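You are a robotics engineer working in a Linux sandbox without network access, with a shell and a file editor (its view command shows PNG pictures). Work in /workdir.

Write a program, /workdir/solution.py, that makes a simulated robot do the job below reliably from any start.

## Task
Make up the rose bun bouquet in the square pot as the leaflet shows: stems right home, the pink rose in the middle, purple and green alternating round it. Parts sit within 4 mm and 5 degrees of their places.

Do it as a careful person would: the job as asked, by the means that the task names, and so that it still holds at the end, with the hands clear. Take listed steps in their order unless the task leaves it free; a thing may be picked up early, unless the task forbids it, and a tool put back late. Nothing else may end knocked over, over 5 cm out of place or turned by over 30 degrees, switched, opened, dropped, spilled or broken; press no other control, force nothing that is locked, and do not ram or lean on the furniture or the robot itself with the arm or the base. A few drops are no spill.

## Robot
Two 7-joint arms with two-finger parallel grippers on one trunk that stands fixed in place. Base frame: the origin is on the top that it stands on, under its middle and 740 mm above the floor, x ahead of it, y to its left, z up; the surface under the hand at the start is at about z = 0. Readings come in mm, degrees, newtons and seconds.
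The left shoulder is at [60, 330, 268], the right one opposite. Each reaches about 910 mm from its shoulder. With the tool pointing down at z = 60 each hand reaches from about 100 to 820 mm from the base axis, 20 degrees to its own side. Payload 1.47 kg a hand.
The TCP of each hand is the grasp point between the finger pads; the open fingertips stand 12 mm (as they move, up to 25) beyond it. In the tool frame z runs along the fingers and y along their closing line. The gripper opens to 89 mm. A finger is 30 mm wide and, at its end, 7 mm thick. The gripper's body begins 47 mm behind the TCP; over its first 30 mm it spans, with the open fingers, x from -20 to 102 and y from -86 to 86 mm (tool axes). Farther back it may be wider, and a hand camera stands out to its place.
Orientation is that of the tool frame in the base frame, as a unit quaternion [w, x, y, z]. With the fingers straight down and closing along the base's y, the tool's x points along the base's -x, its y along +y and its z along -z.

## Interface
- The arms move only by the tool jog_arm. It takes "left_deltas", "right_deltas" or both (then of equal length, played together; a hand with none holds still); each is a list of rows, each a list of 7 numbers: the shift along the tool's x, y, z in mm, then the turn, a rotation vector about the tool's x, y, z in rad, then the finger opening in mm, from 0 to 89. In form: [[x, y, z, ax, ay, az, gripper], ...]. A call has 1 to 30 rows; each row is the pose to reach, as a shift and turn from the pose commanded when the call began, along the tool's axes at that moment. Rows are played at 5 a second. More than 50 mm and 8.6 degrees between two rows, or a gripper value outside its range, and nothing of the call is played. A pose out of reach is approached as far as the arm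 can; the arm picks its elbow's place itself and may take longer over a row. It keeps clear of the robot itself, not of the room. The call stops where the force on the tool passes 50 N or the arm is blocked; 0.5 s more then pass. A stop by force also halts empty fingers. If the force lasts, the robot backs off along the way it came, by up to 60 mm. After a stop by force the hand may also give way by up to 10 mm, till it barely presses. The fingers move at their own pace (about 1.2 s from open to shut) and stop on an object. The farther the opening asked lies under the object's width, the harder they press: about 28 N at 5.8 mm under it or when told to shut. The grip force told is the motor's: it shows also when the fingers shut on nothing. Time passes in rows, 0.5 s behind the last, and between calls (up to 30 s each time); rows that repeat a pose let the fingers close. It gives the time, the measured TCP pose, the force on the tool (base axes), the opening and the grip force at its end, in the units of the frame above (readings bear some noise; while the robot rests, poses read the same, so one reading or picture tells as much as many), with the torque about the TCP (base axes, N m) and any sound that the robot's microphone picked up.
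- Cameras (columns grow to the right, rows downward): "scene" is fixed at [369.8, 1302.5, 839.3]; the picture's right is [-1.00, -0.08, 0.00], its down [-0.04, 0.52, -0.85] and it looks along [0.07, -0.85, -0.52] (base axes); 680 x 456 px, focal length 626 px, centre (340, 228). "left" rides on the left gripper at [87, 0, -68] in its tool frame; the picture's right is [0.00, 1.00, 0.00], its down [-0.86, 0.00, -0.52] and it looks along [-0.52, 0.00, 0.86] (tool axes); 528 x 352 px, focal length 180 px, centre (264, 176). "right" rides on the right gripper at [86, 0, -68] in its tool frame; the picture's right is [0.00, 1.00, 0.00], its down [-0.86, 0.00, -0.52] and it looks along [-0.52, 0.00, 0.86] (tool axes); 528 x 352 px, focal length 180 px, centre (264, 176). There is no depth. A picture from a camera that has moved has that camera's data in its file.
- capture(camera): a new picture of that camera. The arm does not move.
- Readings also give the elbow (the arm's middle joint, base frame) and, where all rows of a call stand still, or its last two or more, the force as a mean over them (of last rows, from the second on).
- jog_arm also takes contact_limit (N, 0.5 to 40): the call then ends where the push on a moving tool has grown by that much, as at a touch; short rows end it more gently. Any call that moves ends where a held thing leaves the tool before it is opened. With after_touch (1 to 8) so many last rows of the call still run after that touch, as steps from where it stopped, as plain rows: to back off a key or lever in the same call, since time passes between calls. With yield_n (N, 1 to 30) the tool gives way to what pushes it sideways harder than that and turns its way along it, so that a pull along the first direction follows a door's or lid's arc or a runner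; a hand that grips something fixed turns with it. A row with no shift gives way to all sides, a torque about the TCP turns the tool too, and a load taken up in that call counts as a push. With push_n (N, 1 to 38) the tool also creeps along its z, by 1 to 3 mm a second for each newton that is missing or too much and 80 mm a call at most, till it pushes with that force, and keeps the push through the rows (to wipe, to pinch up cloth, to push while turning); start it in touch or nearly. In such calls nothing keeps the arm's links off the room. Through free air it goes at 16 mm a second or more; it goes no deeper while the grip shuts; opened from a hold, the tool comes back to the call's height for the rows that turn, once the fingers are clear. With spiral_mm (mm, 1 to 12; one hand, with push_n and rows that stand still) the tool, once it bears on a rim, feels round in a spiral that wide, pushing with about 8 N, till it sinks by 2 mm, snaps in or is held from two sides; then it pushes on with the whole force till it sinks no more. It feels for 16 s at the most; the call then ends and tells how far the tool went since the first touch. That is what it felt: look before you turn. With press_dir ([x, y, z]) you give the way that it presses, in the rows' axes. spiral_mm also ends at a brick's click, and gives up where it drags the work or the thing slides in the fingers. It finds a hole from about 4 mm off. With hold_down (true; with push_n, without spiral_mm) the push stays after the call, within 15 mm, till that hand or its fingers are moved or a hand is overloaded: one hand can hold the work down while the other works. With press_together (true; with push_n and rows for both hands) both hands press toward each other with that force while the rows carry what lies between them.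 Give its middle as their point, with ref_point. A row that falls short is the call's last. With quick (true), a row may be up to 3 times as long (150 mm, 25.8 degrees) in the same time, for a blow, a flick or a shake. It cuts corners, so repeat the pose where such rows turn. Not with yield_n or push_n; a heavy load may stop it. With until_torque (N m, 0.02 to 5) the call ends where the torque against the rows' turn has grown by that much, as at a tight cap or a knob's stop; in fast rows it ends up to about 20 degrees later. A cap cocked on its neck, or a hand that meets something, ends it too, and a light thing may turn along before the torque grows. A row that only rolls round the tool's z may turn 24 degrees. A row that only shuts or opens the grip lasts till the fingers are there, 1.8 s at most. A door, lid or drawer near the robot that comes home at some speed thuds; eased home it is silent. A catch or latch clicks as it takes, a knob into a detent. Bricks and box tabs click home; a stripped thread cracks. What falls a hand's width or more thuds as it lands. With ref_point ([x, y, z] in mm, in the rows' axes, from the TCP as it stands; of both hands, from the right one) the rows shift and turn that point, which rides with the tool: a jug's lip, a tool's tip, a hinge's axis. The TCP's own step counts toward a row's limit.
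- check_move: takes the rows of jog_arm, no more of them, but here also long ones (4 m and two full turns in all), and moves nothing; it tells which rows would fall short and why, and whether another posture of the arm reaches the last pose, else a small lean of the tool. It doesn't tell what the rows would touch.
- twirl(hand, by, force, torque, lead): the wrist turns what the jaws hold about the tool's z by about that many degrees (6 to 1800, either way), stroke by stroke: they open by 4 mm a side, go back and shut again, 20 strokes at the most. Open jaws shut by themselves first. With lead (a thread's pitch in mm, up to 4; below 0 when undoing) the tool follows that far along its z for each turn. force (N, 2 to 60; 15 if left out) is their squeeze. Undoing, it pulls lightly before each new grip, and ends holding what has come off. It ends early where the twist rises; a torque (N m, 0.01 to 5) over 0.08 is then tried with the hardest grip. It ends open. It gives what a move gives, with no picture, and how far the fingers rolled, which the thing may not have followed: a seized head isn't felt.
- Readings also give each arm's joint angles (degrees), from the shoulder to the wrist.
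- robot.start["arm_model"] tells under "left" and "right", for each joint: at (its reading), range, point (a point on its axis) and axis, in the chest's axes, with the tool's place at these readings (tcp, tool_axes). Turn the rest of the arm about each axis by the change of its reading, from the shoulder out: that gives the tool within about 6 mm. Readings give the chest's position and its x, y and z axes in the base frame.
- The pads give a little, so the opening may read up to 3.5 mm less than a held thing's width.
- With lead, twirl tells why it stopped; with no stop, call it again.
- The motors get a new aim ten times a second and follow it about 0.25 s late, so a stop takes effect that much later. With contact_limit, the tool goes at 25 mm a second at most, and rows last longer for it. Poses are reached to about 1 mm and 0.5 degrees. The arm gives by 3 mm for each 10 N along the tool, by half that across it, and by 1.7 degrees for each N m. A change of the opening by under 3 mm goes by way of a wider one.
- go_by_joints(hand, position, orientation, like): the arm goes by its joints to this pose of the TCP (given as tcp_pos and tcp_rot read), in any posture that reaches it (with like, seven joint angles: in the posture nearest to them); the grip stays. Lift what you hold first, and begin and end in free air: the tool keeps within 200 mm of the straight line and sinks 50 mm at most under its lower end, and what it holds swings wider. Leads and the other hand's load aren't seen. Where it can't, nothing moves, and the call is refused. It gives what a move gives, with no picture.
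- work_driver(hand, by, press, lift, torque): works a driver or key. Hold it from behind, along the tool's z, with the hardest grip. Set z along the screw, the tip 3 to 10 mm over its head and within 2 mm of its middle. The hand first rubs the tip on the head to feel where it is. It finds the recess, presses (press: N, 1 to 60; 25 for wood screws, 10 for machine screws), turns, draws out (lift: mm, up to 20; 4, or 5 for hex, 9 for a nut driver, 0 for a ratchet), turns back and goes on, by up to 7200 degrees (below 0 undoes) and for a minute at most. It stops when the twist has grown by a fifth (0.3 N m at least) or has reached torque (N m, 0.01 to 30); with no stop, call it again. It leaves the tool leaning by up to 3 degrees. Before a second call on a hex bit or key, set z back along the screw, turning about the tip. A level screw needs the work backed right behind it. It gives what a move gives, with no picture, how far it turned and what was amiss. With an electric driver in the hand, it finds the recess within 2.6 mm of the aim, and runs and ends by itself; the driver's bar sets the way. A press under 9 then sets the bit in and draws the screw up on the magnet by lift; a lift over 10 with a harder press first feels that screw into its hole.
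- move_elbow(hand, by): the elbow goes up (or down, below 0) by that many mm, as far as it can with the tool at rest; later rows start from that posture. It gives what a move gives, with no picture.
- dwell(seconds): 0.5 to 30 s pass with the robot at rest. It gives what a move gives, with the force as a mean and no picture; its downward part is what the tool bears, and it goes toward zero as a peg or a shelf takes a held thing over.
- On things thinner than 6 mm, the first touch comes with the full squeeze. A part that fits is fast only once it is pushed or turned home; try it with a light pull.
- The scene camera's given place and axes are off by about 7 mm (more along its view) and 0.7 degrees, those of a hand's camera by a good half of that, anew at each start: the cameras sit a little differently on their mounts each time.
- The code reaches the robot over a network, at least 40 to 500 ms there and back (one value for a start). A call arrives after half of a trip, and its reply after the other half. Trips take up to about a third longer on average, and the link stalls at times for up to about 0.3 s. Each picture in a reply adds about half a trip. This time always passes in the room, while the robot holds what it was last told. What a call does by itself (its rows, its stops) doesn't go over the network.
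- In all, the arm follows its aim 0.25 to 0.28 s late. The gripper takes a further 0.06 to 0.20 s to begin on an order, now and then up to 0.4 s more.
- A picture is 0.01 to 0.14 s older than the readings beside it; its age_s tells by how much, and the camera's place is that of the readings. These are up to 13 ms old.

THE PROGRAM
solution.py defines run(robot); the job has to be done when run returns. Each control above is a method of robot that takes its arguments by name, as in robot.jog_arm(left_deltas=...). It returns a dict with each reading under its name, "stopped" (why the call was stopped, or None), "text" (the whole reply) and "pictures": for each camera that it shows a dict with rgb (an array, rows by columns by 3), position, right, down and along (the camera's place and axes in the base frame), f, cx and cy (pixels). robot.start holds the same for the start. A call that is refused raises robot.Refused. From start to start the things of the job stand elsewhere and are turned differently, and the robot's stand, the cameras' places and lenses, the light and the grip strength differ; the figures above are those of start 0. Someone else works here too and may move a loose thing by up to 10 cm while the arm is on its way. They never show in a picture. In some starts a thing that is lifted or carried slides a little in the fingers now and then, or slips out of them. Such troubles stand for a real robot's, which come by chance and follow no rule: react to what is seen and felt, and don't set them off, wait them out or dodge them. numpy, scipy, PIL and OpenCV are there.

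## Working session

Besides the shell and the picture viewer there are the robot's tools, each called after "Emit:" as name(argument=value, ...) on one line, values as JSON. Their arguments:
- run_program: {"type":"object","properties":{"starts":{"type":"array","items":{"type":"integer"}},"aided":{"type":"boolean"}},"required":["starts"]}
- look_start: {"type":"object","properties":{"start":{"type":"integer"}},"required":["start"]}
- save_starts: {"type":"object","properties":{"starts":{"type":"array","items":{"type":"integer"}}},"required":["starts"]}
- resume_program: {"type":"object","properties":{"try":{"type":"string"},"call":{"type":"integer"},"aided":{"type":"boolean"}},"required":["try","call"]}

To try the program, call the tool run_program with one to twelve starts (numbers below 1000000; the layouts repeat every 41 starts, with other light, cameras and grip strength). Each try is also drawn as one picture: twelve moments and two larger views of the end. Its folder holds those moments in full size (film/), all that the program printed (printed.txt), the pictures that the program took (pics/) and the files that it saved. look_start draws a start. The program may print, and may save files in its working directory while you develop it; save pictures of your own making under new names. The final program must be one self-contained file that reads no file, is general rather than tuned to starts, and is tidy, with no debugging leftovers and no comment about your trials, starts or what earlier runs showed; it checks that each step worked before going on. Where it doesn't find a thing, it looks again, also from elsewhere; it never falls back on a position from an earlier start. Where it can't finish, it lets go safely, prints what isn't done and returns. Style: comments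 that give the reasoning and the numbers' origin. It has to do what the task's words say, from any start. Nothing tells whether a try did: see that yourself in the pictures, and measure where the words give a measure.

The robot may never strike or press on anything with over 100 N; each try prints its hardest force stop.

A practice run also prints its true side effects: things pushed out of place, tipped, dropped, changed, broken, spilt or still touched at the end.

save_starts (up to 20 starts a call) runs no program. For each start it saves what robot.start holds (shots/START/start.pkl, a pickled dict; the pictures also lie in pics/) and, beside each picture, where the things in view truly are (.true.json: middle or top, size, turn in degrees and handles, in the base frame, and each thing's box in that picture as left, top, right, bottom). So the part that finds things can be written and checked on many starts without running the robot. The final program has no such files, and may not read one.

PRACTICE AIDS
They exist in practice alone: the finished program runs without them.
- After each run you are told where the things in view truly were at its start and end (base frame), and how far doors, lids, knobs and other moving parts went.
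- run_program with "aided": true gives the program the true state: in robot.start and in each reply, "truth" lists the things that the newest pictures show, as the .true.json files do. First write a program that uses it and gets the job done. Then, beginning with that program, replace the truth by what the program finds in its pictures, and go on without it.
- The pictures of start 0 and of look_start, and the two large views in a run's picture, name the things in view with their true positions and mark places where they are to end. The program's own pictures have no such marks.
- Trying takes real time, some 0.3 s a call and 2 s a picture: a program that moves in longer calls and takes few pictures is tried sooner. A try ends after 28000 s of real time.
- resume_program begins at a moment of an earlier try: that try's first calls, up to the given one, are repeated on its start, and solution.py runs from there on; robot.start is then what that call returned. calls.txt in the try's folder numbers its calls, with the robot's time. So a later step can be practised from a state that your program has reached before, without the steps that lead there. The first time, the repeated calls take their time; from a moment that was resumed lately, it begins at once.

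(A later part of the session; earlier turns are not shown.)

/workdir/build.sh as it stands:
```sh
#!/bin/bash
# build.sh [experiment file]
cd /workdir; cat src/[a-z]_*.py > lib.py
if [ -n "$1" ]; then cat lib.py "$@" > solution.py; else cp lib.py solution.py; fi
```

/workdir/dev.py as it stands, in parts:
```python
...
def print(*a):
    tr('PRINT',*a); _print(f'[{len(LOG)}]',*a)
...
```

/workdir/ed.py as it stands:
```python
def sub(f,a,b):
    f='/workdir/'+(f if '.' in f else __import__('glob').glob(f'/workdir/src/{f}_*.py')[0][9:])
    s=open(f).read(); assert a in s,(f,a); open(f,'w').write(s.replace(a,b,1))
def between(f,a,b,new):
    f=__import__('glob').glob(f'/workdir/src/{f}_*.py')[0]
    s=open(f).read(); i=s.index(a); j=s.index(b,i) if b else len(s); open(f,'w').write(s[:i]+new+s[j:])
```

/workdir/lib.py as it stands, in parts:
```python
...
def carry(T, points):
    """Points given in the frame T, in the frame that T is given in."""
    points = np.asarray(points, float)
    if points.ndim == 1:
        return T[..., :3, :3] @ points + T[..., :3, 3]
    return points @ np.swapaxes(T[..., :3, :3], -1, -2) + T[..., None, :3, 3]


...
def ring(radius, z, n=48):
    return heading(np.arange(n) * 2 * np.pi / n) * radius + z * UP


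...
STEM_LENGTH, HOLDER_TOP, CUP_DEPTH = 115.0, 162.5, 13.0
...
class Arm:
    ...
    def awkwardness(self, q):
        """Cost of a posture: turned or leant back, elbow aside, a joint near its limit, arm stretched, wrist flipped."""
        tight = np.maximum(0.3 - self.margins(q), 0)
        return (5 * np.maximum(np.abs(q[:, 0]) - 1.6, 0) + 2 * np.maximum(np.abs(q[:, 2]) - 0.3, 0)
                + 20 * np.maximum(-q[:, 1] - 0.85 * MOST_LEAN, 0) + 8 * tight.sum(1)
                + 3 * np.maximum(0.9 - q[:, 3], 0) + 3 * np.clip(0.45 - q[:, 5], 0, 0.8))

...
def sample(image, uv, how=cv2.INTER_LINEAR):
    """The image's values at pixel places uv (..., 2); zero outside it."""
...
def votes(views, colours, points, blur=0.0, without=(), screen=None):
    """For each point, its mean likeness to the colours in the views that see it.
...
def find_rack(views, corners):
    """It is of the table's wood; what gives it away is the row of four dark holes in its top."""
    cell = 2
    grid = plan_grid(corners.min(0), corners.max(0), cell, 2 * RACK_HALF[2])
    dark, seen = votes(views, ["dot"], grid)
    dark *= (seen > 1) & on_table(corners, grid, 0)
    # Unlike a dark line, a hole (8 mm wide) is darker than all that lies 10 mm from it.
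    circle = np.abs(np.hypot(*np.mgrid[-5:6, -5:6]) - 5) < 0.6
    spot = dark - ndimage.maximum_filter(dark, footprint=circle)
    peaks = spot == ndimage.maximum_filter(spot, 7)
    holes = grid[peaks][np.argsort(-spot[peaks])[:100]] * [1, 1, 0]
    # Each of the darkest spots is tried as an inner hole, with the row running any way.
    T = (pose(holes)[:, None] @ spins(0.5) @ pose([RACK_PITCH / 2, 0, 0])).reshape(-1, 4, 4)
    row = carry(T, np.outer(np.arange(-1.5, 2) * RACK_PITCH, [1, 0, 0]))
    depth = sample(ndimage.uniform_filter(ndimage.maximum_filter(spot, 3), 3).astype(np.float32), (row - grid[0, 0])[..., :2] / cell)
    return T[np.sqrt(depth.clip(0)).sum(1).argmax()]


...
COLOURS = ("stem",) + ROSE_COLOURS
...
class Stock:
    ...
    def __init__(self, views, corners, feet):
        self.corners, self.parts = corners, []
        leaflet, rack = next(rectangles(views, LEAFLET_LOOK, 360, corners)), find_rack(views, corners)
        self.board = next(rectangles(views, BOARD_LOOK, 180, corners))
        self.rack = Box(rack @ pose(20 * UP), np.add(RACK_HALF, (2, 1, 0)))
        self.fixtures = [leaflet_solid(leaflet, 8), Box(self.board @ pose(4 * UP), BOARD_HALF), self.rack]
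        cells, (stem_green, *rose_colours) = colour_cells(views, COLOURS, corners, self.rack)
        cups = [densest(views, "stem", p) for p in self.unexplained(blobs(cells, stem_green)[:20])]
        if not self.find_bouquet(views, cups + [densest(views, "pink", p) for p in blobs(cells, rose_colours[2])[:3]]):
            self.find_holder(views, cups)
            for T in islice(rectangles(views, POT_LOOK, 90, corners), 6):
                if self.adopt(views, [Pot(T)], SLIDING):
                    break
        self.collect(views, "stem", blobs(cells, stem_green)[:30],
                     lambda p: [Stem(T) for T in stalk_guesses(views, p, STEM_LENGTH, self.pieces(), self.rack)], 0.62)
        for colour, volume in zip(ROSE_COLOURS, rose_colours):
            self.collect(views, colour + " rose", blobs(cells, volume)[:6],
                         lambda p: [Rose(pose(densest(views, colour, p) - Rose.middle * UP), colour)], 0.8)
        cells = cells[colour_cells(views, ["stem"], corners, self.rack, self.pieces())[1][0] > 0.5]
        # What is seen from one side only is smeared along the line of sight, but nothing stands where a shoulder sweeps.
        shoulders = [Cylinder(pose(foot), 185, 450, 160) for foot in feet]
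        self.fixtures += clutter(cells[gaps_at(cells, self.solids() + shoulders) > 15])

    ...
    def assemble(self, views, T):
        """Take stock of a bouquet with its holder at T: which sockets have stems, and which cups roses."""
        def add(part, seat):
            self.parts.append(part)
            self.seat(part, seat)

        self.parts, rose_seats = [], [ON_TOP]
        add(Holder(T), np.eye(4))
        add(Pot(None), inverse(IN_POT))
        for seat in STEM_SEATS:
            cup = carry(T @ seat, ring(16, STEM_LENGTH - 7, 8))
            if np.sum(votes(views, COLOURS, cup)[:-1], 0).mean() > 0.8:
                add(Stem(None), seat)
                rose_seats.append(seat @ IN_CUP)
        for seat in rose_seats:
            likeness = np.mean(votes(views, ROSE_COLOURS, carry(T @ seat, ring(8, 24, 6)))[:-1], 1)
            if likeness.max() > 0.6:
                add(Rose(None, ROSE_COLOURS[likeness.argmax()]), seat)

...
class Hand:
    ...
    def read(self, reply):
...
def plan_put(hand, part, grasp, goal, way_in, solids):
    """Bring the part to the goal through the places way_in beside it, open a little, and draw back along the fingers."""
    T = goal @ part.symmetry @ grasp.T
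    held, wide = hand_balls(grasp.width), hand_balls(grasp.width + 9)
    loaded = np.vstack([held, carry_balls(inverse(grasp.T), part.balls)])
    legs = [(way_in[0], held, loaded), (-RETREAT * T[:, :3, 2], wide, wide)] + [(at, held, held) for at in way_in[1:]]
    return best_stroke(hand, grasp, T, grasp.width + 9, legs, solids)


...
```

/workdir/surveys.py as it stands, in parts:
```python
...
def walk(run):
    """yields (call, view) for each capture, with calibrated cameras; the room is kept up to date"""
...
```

```bash
cd /workdir && cat > e_.py <<'E'
from ed import *
sub('g','''            cup = carry(T @ seat, ring(16, STEM_LENGTH - 7, 8))
            if np.sum(votes(views, COLOURS, cup)[:-1], 0).mean() > 0.8:
''','''            # Where no cup is, the leaves behind still colour that place in up to half of the views.
            cup = carry(T @ seat, ring(16, STEM_LENGTH - 7, 8))
            if np.sum(votes(views, COLOURS, cup)[:-1], 0).mean() > 0.66:
''')
sub('g','if likeness.max() > 0.6:','if likeness.max() > 0.5:')
E
python3 e_.py && ./build.sh dev.py && python3 svtest.py v/sv/013_start26_714.pkl v/sv/019_start25_471.pkl v/sv/022_start27_91.pkl; awk 'length>120{print FILENAME":"FNR": "length}' src/*.py; python3 -m pyflakes lib.py 2>&1 | head; python3 - <<'E'
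import ast,re
s=open('/workdir/lib.py').read(); t=ast.parse(s); names=set()
for n in ast.walk(t):
    if isinstance(n,(ast.FunctionDef,ast.ClassDef)): names.add(n.name)
    elif isinstance(n,ast.Name) and isinstance(n.ctx,ast.Store): names.add(n.id)
    elif isinstance(n,ast.Attribute) and isinstance(n.ctx,ast.Store): names.add(n.attr)
    elif isinstance(n,ast.arg): names.add(n.arg)
    elif isinstance(n,ast.alias): names.add(n.asname or n.name)
used={n.id for n in ast.walk(t) if isinstance(n,ast.Name) and isinstance(n.ctx,ast.Load)}|{n.attr for n in ast.walk(t) if isinstance(n,ast.Attribute) and isinstance(n.ctx,ast.Load)}
print(names-used)
for f in ast.walk(t):
    if isinstance(f,ast.FunctionDef):
        st={n.id for n in ast.walk(f) if isinstance(n,ast.Name) and isinstance(n.ctx,ast.Store)}|{a.arg for a in f.args.args}
        ld={n.id for n in ast.walk(f) if isinstance(n,ast.Name) and isinstance(n.ctx,ast.Load)}
        if st-ld-{'_','self'}: print(f.name,st-ld-{'_','self'})
E
```

```text
013_start26_714 14 8s [] hol* 1 pot* 1 ste* 2 ste* 1 ste* 1 ste* 1 gre* 4 gre 6(0.91/201) pur 2(0.99/205) pur 2(1.00/264) pin 1(0.98/236)
       bun board 4/0 stem rack 1/1
019_start25_471 30 15s [] hol* 1 pot* 1 ste* 2 ste* 1 ste* 1 ste* 0 gre* 3 gre* 3 pur 9(0.97/301) pur 1(1.00/245) pin 2(0.97/278)
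       bun board 0/0 stem rack 3/0
022_start27_91 34 21s [] hol 1(0.93/1453) pot 1(0.70/756) ste 3(0.68/447) ste 2(0.70/487) ste 2(0.88/704) ste 2(0.73/294) gre 2(0.98/238) gre 3(0.99/253) pur 3(1.00/273) pur 2(1.00/270) pin 2(0.96/274)
       bun board 1/0
src/d_arm.py:135: 121
src/f_find.py:156: 133
src/g_stock.py:44: 121
src/k_plan.py:77: 121
python3.13: No module named pyflakes
{'_', 'run'}
```

```bash
cd /workdir && cat > e_.py <<'E'
from ed import *
sub('d','"""Cost of a posture: turned or leant back, elbow aside, a joint near its limit, arm stretched, wrist flipped."""','"""Cost of a posture: turned or leant back, elbow aside, near a joint\'s limit, stretched, wrist flipped."""')
sub('f','''    depth = sample(ndimage.uniform_filter(ndimage.maximum_filter(spot, 3), 3).astype(np.float32), (row - grid[0, 0])[..., :2] / cell)
''','''    widened = ndimage.uniform_filter(ndimage.maximum_filter(spot, 3), 3).astype(np.float32)
    depth = sample(widened, (row - grid[0, 0])[..., :2] / cell)
''')
sub('g','''        # What is seen from one side only is smeared along the line of sight, but nothing stands where a shoulder sweeps.
''','''        # What is seen from one side only is smeared along the line of sight; nothing stands where a shoulder sweeps.
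''')
sub('k','"""Bring the part to the goal through the places way_in beside it, open a little, and draw back along the fingers."""','"""Bring the part to the goal by way of the shifts way_in, open a little, and draw back along the fingers."""')
E
python3 e_.py && ./build.sh dev.py && awk 'length>120{print FILENAME":"FNR": "length}' src/*.py
```

```text
(no output)
```

Emit:
run_program(starts=[27,68,41,42,43,45,46,47,48,49], aided=true)

```text
start 27: the program ran to its end; ended at 838 s after 464 calls; force stops 0; side effects: none; picture: runs/023_start27/film.png
truly, at the start (base frame, mm): square gift pot middle [549.0, 278.0, 44.0], turned -137.0 degrees; stem holder middle [460.0, 477.0, 82.0], turned 86.0 degrees; pink steamed rose middle [349.0, -30.0, 29.0], turned -135.0 degrees; cupped stem middle [830.0, 412.0, 15.0], turned 53.0 degrees; purple steamed rose middle [317.0, 82.0, 25.0], turned 33.0 degrees; cupped stem middle [802.0, 225.0, 15.0], turned 116.0 degrees; green steamed rose middle [225.0, -14.0, 25.0], turned -151.0 degrees; cupped stem middle [678.0, 262.0, 66.0], turned -136.0 degrees; purple steamed rose middle [436.0, -11.0, 29.0], turned 5.0 degrees; cupped stem middle [653.0, 40.0, 15.0], turned 96.0 degrees; green steamed rose middle [329.0, -117.0, 29.0], turned 75.0 degrees; leaflet middle [496.0, -230.0, 133.0], turned -135.0 degrees; bun board middle [349.0, -30.0, 4.0], turned -135.0 degrees
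truly, at the end (base frame, mm): square gift pot middle [549.0, 278.0, 44.0], turned -137.0 degrees; stem holder middle [548.0, 278.0, 128.0], turned 43.0 degrees; pink steamed rose middle [548.0, 279.0, 217.0], turned -93.0 degrees; cupped stem middle [550.0, 320.0, 114.0], turned -2.0 degrees; purple steamed rose middle [547.0, 209.0, 173.0], turned 19.0 degrees; cupped stem middle [506.0, 280.0, 114.0], turned 142.0 degrees; green steamed rose middle [480.0, 280.0, 173.0], turned -140.0 degrees; cupped stem middle [590.0, 276.0, 114.0], turned 139.0 degrees; purple steamed rose middle [551.0, 346.0, 173.0], turned 83.0 degrees; cupped stem middle [547.0, 236.0, 114.0], turned 180.0 degrees; green steamed rose middle [617.0, 275.0, 173.0], turned -172.0 degrees; leaflet middle [496.0, -230.0, 133.0], turned -135.0 degrees; stem rack middle [709.0, 293.0, 20.0], turned -136.0 degrees; ball of twine middle [296.0, -437.0, 35.0], turned -135.0 degrees
[464] The bouquet is made up.
cpu 106

start 68: the program ran to its end; ended at 791 s after 467 calls; force stops 0; side effects: none; picture: runs/023_start68/film.png
truly, at the start (base frame, mm): square gift pot middle [549.0, 278.0, 44.0], turned -137.0 degrees; stem holder middle [460.0, 477.0, 82.0], turned 86.0 degrees; pink steamed rose middle [349.0, -30.0, 29.0], turned -135.0 degrees; cupped stem middle [830.0, 412.0, 15.0], turned 53.0 degrees; purple steamed rose middle [317.0, 82.0, 25.0], turned 33.0 degrees; cupped stem middle [802.0, 225.0, 15.0], turned 116.0 degrees; green steamed rose middle [225.0, -14.0, 25.0], turned -151.0 degrees; cupped stem middle [678.0, 262.0, 66.0], turned -136.0 degrees; purple steamed rose middle [436.0, -11.0, 29.0], turned 5.0 degrees; cupped stem middle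 [653.0, 40.0, 15.0], turned 96.0 degrees; green steamed rose middle [329.0, -117.0, 29.0], turned 75.0 degrees; leaflet middle [496.0, -230.0, 133.0], turned -135.0 degrees; bun board middle [349.0, -30.0, 4.0], turned -135.0 degrees; stem rack middle [710.0, 292.0, 20.0], turned -136.0 degrees; ball of twine middle [296.0, -437.0, 35.0], turned -135.0 degrees
truly, at the end (base frame, mm): square gift pot middle [549.0, 278.0, 44.0], turned -137.0 degrees; stem holder middle [549.0, 278.0, 128.0], turned -137.0 degrees; pink steamed rose middle [548.0, 278.0, 217.0], turned -92.0 degrees; cupped stem middle [550.0, 320.0, 114.0], turned -3.0 degrees; purple steamed rose middle [551.0, 347.0, 173.0], turned 104.0 degrees; cupped stem middle [547.0, 236.0, 114.0], turned 136.0 degrees; green steamed rose middle [481.0, 281.0, 173.0], turned -103.0 degrees; cupped stem middle [591.0, 277.0, 114.0], turned 24.0 degrees; purple steamed rose middle [546.0, 210.0, 173.0], turned 53.0 degrees; cupped stem middle [507.0, 280.0, 114.0], turned 139.0 degrees; green steamed rose middle [617.0, 276.0, 173.0], turned 91.0 degrees; leaflet middle [496.0, -230.0, 133.0], turned -135.0 degrees; stem rack middle [710.0, 293.0, 20.0], turned -136.0 degrees; ball of twine middle [296.0, -437.0, 35.0], turned -135.0 degrees
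[177] Setback: the stem has shifted.
[467] The bouquet is made up.
cpu 111

start 41: the program ran to its end; ended at 729 s after 415 calls; force stops 0; side effects: none; picture: runs/023_start41/film.png
truly, at the start (base frame, mm): square gift pot middle [346.0, 177.0, 44.0], turned 163.0 degrees; stem holder middle [498.0, 368.0, 82.0], turned -129.0 degrees; pink steamed rose middle [240.0, -54.0, 29.0], turned -129.0 degrees; cupped stem middle [774.0, 354.0, 15.0], turned 153.0 degrees; purple steamed rose middle [208.0, 25.0, 29.0], turned 84.0 degrees; cupped stem middle [792.0, 177.0, 15.0], turned 39.0 degrees; green steamed rose middle [117.0, -48.0, 25.0], turned 58.0 degrees; cupped stem middle [655.0, 148.0, 15.0], turned -13.0 degrees; purple steamed rose middle [335.0, -37.0, 29.0], turned -37.0 degrees; cupped stem middle [558.0, 29.0, 15.0], turned 42.0 degrees; green steamed rose middle [229.0, -142.0, 29.0], turned 81.0 degrees; leaflet middle [437.0, -232.0, 133.0], turned -127.0 degrees; bun board middle [240.0, -54.0, 4.0], turned -129.0 degrees; stem rack middle [624.0, 249.0, 20.0], turned -145.0 degrees; ball of twine middle [225.0, -508.0, 35.0], turned -135.0 degrees
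truly, at the end (base frame, mm): square gift pot middle [346.0, 177.0, 44.0], turned 163.0 degrees; stem holder middle [346.0, 176.0, 128.0], turned 73.0 degrees; pink steamed rose middle [346.0, 175.0, 217.0], turned -95.0 degrees; cupped stem middle [326.0, 213.0, 114.0], turned -75.0 degrees; purple steamed rose middle [405.0, 209.0, 173.0], turned 140.0 degrees; cupped stem middle [383.0, 196.0, 114.0], turned -102.0 degrees; green steamed rose middle [378.0, 115.0, 173.0], turned 97.0 degrees; cupped stem middle [309.0, 156.0, 114.0], turned -178.0 degrees; purple steamed rose middle [285.0, 144.0, 173.0], turned 22.0 degrees; cupped stem middle [365.0, 139.0, 114.0], turned -180.0 degrees; green steamed rose middle [314.0, 237.0, 173.0], turned -49.0 degrees; leaflet middle [437.0, -232.0, 133.0], turned -127.0 degrees
[415] The bouquet is made up.
cpu 96

start 42: the program ran to its end; ended at 784 s after 444 calls; force stops 0; side effects: none; picture: runs/023_start42/film.png
truly, at the start (base frame, mm): square gift pot middle [414.0, 241.0, 44.0], turned -35.0 degrees; stem holder middle [555.0, 373.0, 82.0], turned 29.0 degrees; pink steamed rose middle [319.0, -57.0, 29.0], turned -126.0 degrees; cupped stem middle [833.0, 271.0, 15.0], turned 45.0 degrees; purple steamed rose middle [179.0, 178.0, 21.0], turned -85.0 degrees; cupped stem middle [702.0, 39.0, 15.0], turned 94.0 degrees; green steamed rose middle [238.0, -90.0, 29.0], turned -56.0 degrees; cupped stem middle [618.0, 197.0, 66.0], turned -135.0 degrees; purple steamed rose middle [433.0, -9.0, 29.0], turned -42.0 degrees; cupped stem middle [559.0, 139.0, 66.0], turned -135.0 degrees; green steamed rose middle [314.0, -145.0, 29.0], turned 84.0 degrees; leaflet middle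 [482.0, -260.0, 133.0], turned -137.0 degrees; bun board middle [319.0, -57.0, 4.0], turned -126.0 degrees; stem rack middle [649.0, 228.0, 20.0], turned -135.0 degrees
truly, at the end (base frame, mm): square gift pot middle [424.0, 305.0, 44.0], turned -33.0 degrees; stem holder middle [424.0, 305.0, 128.0], turned 57.0 degrees; pink steamed rose middle [424.0, 304.0, 217.0], turned -74.0 degrees; cupped stem middle [433.0, 264.0, 114.0], turned 164.0 degrees; purple steamed rose middle [438.0, 238.0, 173.0], turned -135.0 degrees; cupped stem middle [415.0, 346.0, 114.0], turned -21.0 degrees; green steamed rose middle [490.0, 319.0, 173.0], turned 18.0 degrees; cupped stem middle [465.0, 314.0, 114.0], turned -107.0 degrees; purple steamed rose middle [410.0, 372.0, 173.0], turned 34.0 degrees; cupped stem middle [382.0, 295.0, 114.0], turned 82.0 degrees; green steamed rose middle [357.0, 290.0, 173.0], turned 113.0 degrees; leaflet middle [482.0, -260.0, 133.0], turned -137.0 degrees; bun board middle [319.0, -57.0, 4.0], turned -126.0 degrees
[59] Setback: the pot is not where it was.
[444] The bouquet is made up.
cpu 100

start 43: the program ran to its end; ended at 986 s after 567 calls; force stops 0; side effects: none; picture: runs/023_start43/film.png
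truly, at the start (base frame, mm): square gift pot middle [364.0, -281.0, 44.0], turned 107.0 degrees; stem holder middle [152.0, -127.0, 82.0], turned 156.0 degrees; pink steamed rose middle [576.0, -399.0, 29.0], turned -56.0 degrees; cupped stem middle [92.0, 144.0, 58.0], turned 179.0 degrees; purple steamed rose middle [449.0, -382.0, 26.0], turned 87.0 degrees; cupped stem middle [372.0, 113.0, 15.0], turned -77.0 degrees; green steamed rose middle [542.0, -516.0, 26.0], turned -100.0 degrees; cupped stem middle [494.0, 28.0, 15.0], turned 63.0 degrees; purple steamed rose middle [573.0, -310.0, 29.0], turned 84.0 degrees; cupped stem middle [460.0, -165.0, 15.0], turned 154.0 degrees; green steamed rose middle [657.0, -434.0, 29.0], turned 154.0 degrees; stem rack middle [253.0, 25.0, 20.0], turned -39.0 degrees
truly, at the end (base frame, mm): square gift pot middle [364.0, -281.0, 44.0], turned 108.0 degrees; stem holder middle [364.0, -282.0, 128.0], turned 108.0 degrees; pink steamed rose middle [363.0, -283.0, 217.0], turned -48.0 degrees; cupped stem middle [402.0, -301.0, 114.0], turned 84.0 degrees; purple steamed rose middle [425.0, -312.0, 173.0], turned 107.0 degrees; cupped stem middle [383.0, -244.0, 114.0], turned 16.0 degrees; green steamed rose middle [395.0, -220.0, 173.0], turned -39.0 degrees; cupped stem middle [345.0, -319.0, 114.0], turned -149.0 degrees; purple steamed rose middle [303.0, -251.0, 173.0], turned 43.0 degrees; cupped stem middle [326.0, -263.0, 114.0], turned 5.0 degrees; green steamed rose middle [333.0, -343.0, 173.0], turned -171.0 degrees; pot of basil middle [225.0, 409.0, 125.0], turned -45.0 degrees; stem rack middle [253.0, 25.0, 20.0], turned -39.0 degrees
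[236] Setback: the stem has shifted.
[253] Setback: the stem has shifted.
[271] Setback: the stem has shifted.
[567] The bouquet is made up.
cpu 149

start 45: the program ran to its end; ended at 780 s after 418 calls; force stops 0; side effects: none; picture: runs/023_start45/film.png
truly, at the start (base frame, mm): square gift pot middle [405.0, 235.0, 44.0], turned 151.0 degrees; stem holder middle [570.0, 430.0, 82.0], turned -15.0 degrees; pink steamed rose middle [338.0, -74.0, 29.0], turned -128.0 degrees; cupped stem middle [844.0, 197.0, 15.0], turned 39.0 degrees; purple steamed rose middle [175.0, -5.0, 21.0], turned 89.0 degrees; cupped stem middle [660.0, 135.0, 15.0], turned 125.0 degrees; green steamed rose middle [195.0, -132.0, 25.0], turned -122.0 degrees; cupped stem middle [662.0, 66.0, 15.0], turned 30.0 degrees; purple steamed rose middle [421.0, -43.0, 29.0], turned 12.0 degrees; cupped stem middle [489.0, 95.0, 66.0], turned -134.0 degrees; green steamed rose middle [329.0, -162.0, 29.0], turned 82.0 degrees; stem rack middle [578.0, 185.0, 20.0], turned -134.0 degrees; leaflet middle [425.0, -313.0, 133.0], turned -132.0 degrees; bun board middle [338.0, -74.0, 4.0], turned -128.0 degrees
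truly, at the end (base frame, mm): square gift pot middle [405.0, 235.0, 44.0], turned 151.0 degrees; stem holder middle [405.0, 235.0, 128.0], turned -30.0 degrees; pink steamed rose middle [405.0, 235.0, 217.0], turned -88.0 degrees; cupped stem middle [417.0, 194.0, 114.0], turned 152.0 degrees; purple steamed rose middle [471.0, 254.0, 173.0], turned 153.0 degrees; cupped stem middle [365.0, 223.0, 114.0], turned 171.0 degrees; green steamed rose middle [424.0, 169.0, 173.0], turned -86.0 degrees; cupped stem middle [394.0, 275.0, 114.0], turned -17.0 degrees; purple steamed rose middle [340.0, 215.0, 173.0], turned 37.0 degrees; cupped stem middle [446.0, 246.0, 114.0], turned -79.0 degrees; green steamed rose middle [387.0, 301.0, 173.0], turned 155.0 degrees; leaflet middle [425.0, -313.0, 133.0], turned -132.0 degrees; stem rack middle [578.0, 186.0, 20.0], turned -134.0 degrees
[418] The bouquet is made up.
cpu 97

start 46: the program ran to its end; ended at 898 s after 414 calls; force stops 0; side effects: none; picture: runs/023_start46/film.png
truly, at the start (base frame, mm): square gift pot middle [418.0, -30.0, 44.0], turned -74.0 degrees; stem holder middle [214.0, -104.0, 82.0], turned -17.0 degrees; pink steamed rose middle [634.0, 79.0, 29.0], turned 9.0 degrees; cupped stem middle [58.0, 229.0, 15.0], turned -57.0 degrees; purple steamed rose middle [573.0, -71.0, 21.0], turned -102.0 degrees; cupped stem middle [220.0, 277.0, 15.0], turned 98.0 degrees; green steamed rose middle [750.0, -123.0, 21.0], turned 105.0 degrees; cupped stem middle [328.0, 137.0, 66.0], turned -2.0 degrees; purple steamed rose middle [553.0, 113.0, 29.0], turned 149.0 degrees; cupped stem middle [448.0, 230.0, 15.0], turned -84.0 degrees; green steamed rose middle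 [701.0, 137.0, 29.0], turned -141.0 degrees; stem rack middle [284.0, 139.0, 20.0], turned -2.0 degrees
truly, at the end (base frame, mm): square gift pot middle [418.0, -30.0, 44.0], turned -74.0 degrees; stem holder middle [419.0, -29.0, 128.0], turned -74.0 degrees; pink steamed rose middle [419.0, -29.0, 217.0], turned 15.0 degrees; cupped stem middle [382.0, -9.0, 114.0], turned 19.0 degrees; purple steamed rose middle [479.0, -62.0, 173.0], turned -118.0 degrees; cupped stem middle [398.0, -66.0, 114.0], turned -156.0 degrees; green steamed rose middle [385.0, -89.0, 173.0], turned 174.0 degrees; cupped stem middle [439.0, 8.0, 114.0], turned -59.0 degrees; purple steamed rose middle [358.0, 4.0, 173.0], turned -170.0 degrees; cupped stem middle [456.0, -49.0, 114.0], turned -163.0 degrees; green steamed rose middle [452.0, 31.0, 173.0], turned -130.0 degrees; stem rack middle [284.0, 139.0, 20.0], turned -2.0 degrees; pot of basil middle [-130.0, 348.0, 125.0], turned 0.0 degrees
[88] Setback: the left hand cannot get a look at the stem.
[290] Setback: the left hand cannot get a look at the green rose.
[291] Setback: the left hand cannot get a look at the green rose.
[380] Setback: the left hand cannot get a look at the pink rose.
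[414] The bouquet is made up.
cpu 290

start 47: the program ran to its end; ended at 747 s after 433 calls; force stops 0; side effects: none; picture: runs/023_start47/film.png
truly, at the start (base frame, mm): square gift pot middle [419.0, 253.0, 44.0], turned 49.0 degrees; stem holder middle [547.0, 443.0, 82.0], turned -30.0 degrees; pink steamed rose middle [334.0, 4.0, 29.0], turned -164.0 degrees; cupped stem middle [883.0, 207.0, 15.0], turned 159.0 degrees; purple steamed rose middle [369.0, 114.0, 26.0], turned -126.0 degrees; cupped stem middle [773.0, 268.0, 15.0], turned 123.0 degrees; green steamed rose middle [249.0, 28.0, 29.0], turned -94.0 degrees; cupped stem middle [703.0, 51.0, 15.0], turned 175.0 degrees; purple steamed rose middle [419.0, -21.0, 29.0], turned -24.0 degrees; cupped stem middle [573.0, 181.0, 15.0], turned 45.0 degrees; green steamed rose middle [275.0, -62.0, 29.0], turned 46.0 degrees; leaflet middle [510.0, -181.0, 133.0], turned -135.0 degrees; bun board middle [334.0, 4.0, 4.0], turned -164.0 degrees; stem rack middle [720.0, 298.0, 20.0], turned -135.0 degrees
truly, at the end (base frame, mm): square gift pot middle [419.0, 253.0, 44.0], turned 49.0 degrees; stem holder middle [419.0, 253.0, 128.0], turned -42.0 degrees; pink steamed rose middle [418.0, 254.0, 217.0], turned -125.0 degrees; cupped stem middle [422.0, 211.0, 114.0], turned -85.0 degrees; purple steamed rose middle [417.0, 322.0, 173.0], turned -44.0 degrees; cupped stem middle [417.0, 295.0, 114.0], turned -28.0 degrees; green steamed rose middle [351.0, 250.0, 173.0], turned -110.0 degrees; cupped stem middle [461.0, 256.0, 114.0], turned -54.0 degrees; purple steamed rose middle [422.0, 185.0, 173.0], turned -9.0 degrees; cupped stem middle [377.0, 251.0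, 114.0], turned -144.0 degrees; green steamed rose middle [488.0, 257.0, 173.0], turned 99.0 degrees; ball of twine middle [296.0, -437.0, 35.0], turned -135.0 degrees; leaflet middle [510.0, -181.0, 133.0], turned -135.0 degrees
[433] The bouquet is made up.
cpu 92

start 48: the program ran to its end; ended at 1015 s after 523 calls; force stops 0; side effects: none; picture: runs/023_start48/film.png
truly, at the start (base frame, mm): square gift pot middle [280.0, 323.0, 44.0], turned -80.0 degrees; stem holder middle [163.0, 634.0, 82.0], turned -44.0 degrees; pink steamed rose middle [283.0, 120.0, 29.0], turned -80.0 degrees; cupped stem middle [485.0, 699.0, 15.0], turned -171.0 degrees; purple steamed rose middle [183.0, 144.0, 26.0], turned 37.0 degrees; cupped stem middle [502.0, 502.0, 15.0], turned 128.0 degrees; green steamed rose middle [250.0, 38.0, 29.0], turned -10.0 degrees; cupped stem middle [390.0, 556.0, 35.0], turned 30.0 degrees; purple steamed rose middle [316.0, 202.0, 29.0], turned 60.0 degrees; cupped stem middle [390.0, 399.0, 15.0], turned 165.0 degrees; green steamed rose middle [374.0, 69.0, 29.0], turned 111.0 degrees; leaflet middle [555.0, 43.0, 133.0], turned -99.0 degrees; stem rack middle [330.0, 577.0, 20.0], turned -88.0 degrees; bun board middle [283.0, 120.0, 4.0], turned -80.0 degrees; ball of twine middle [568.0, -250.0, 35.0], turned -90.0 degrees
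truly, at the end (base frame, mm): square gift pot middle [242.0, 424.0, 44.0], turned -81.0 degrees; stem holder middle [243.0, 423.0, 128.0], turned -81.0 degrees; pink steamed rose middle [242.0, 422.0, 217.0], turned 39.0 degrees; cupped stem middle [278.0, 399.0, 114.0], turned 92.0 degrees; purple steamed rose middle [299.0, 383.0, 173.0], turned 98.0 degrees; cupped stem middle [209.0, 448.0, 114.0], turned 12.0 degrees; green steamed rose middle [284.0, 479.0, 173.0], turned 86.0 degrees; cupped stem middle [219.0, 389.0, 114.0], turned -2.0 degrees; purple steamed rose middle [187.0, 463.0, 173.0], turned 152.0 degrees; cupped stem middle [268.0, 457.0, 114.0], turned -167.0 degrees; green steamed rose middle [203.0, 367.0, 173.0], turned 97.0 degrees; ball of twine middle [568.0, -250.0, 35.0], turned -90.0 degrees; stem rack middle [330.0, 577.0, 20.0], turned -88.0 degrees
[58] Setback: the pot is not where it was.
[213] Setback: the stem has slipped.
[214] Setback: the left hand has lost its load.
[523] The bouquet is made up.
cpu 109

start 49: the program ran to its end; ended at 729 s after 429 calls; force stops 0; side effects: none; picture: runs/023_start49/film.png
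truly, at the start (base frame, mm): square gift pot middle [377.0, 209.0, 44.0], turned -143.0 degrees; stem holder middle [470.0, 373.0, 82.0], turned -169.0 degrees; pink steamed rose middle [293.0, -48.0, 29.0], turned -118.0 degrees; cupped stem middle [793.0, 244.0, 15.0], turned 116.0 degrees; purple steamed rose middle [236.0, 170.0, 21.0], turned 177.0 degrees; cupped stem middle [649.0, 261.0, 66.0], turned -135.0 degrees; green steamed rose middle [216.0, -92.0, 29.0], turned -48.0 degrees; cupped stem middle [614.0, 113.0, 15.0], turned 4.0 degrees; purple steamed rose middle [370.0, -4.0, 29.0], turned 22.0 degrees; cupped stem middle [467.0, 109.0, 15.0], turned 148.0 degrees; green steamed rose middle [299.0, -136.0, 29.0], turned 92.0 degrees; leaflet middle [489.0, -214.0, 133.0], turned -138.0 degrees; bun board middle [293.0, -48.0, 4.0], turned -118.0 degrees; stem rack middle [619.0, 229.0, 20.0], turned -135.0 degrees
truly, at the end (base frame, mm): square gift pot middle [377.0, 209.0, 44.0], turned -143.0 degrees; stem holder middle [378.0, 209.0, 128.0], turned 127.0 degrees; pink steamed rose middle [377.0, 210.0, 217.0], turned -111.0 degrees; cupped stem middle [385.0, 251.0, 114.0], turned -41.0 degrees; purple steamed rose middle [367.0, 141.0, 173.0], turned 128.0 degrees; cupped stem middle [420.0, 203.0, 114.0], turned -173.0 degrees; green steamed rose middle [446.0, 199.0, 173.0], turned 6.0 degrees; cupped stem middle [337.0, 216.0, 114.0], turned -105.0 degrees; purple steamed rose middle [389.0, 277.0, 173.0], turned 40.0 degrees; cupped stem middle [372.0, 167.0, 114.0], turned -136.0 degrees; green steamed rose middle [310.0, 220.0, 173.0], turned 94.0 degrees; stem rack middle [619.0, 229.0, 20.0], turned -135.0 degrees; bun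 board middle [293.0, -48.0, 4.0], turned -118.0 degrees
[429] The bouquet is made up.
cpu 126
```

```bash
cd /workdir; ls; ls runs | tail -30; wc -l src/*.py; cat build.sh
```

```text
build.sh
caltest.py
crop.py
dev.py
devbase.py
dump.py
e_.py
ed.py
explib.py
fake.py
fc.py
final.py
fl.py
grab.py
grabr.py
grabs.py
hfit.py
hfit2.py
hfit3.py
ids.py
inhand.py
lay.py
lib.py
mont.py
mount26.pkl
off.py
ortho.py
pics
pics.py
replay.py
roseshape.py
rp.py
rs.py
rs2.py
rs3.py
rt.py
runs
shots
solution.py
src
start0
state.py
surveys.py
sv.py
svtest.py
t1.py
t10.py
t11.py
t11b.py
t12.py
t13.py
t14.py
t15.py
t16.py
t17.py
t18.py
t19.py
t2.py
t20.py
t21.py
t22.py
t23.py
t24.py
t25.py
t26.py
t27.py
t28.py
t29.py
t3.py
t30.py
t31.py
t4.py
t5.py
t6.py
t7.py
t8.py
t9.py
v
x1.py
x2.py
x3.py
x4.py
x5.py
x6.py
x7.py
019_start25
019_start4
019_start9
020_start17
020_start20
020_start21
021_start17
021_start22
021_start23
021_start24
021_start25
021_start3
022_start22
022_start27
022_start28
022_start29
022_start50
022_start63
022_start66
022_start67
023_start27
023_start41
023_start42
023_start43
023_start45
023_start46
023_start47
023_start48
023_start49
023_start68
   119 src/a_head.py
    99 src/b_solids.py
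   206 src/c_parts.py
   155 src/d_arm.py
   317 src/e_view.py
   251 src/f_find.py
   241 src/g_stock.py
   285 src/h_hand.py
   212 src/j_room.py
   195 src/k_plan.py
   382 src/m_job.py
  2462 total
#!/bin/bash
# build.sh [experiment file]
cd /workdir; cat src/[a-z]_*.py > lib.py
if [ -n "$1" ]; then cat lib.py "$@" > solution.py; else cp lib.py solution.py; fi
```

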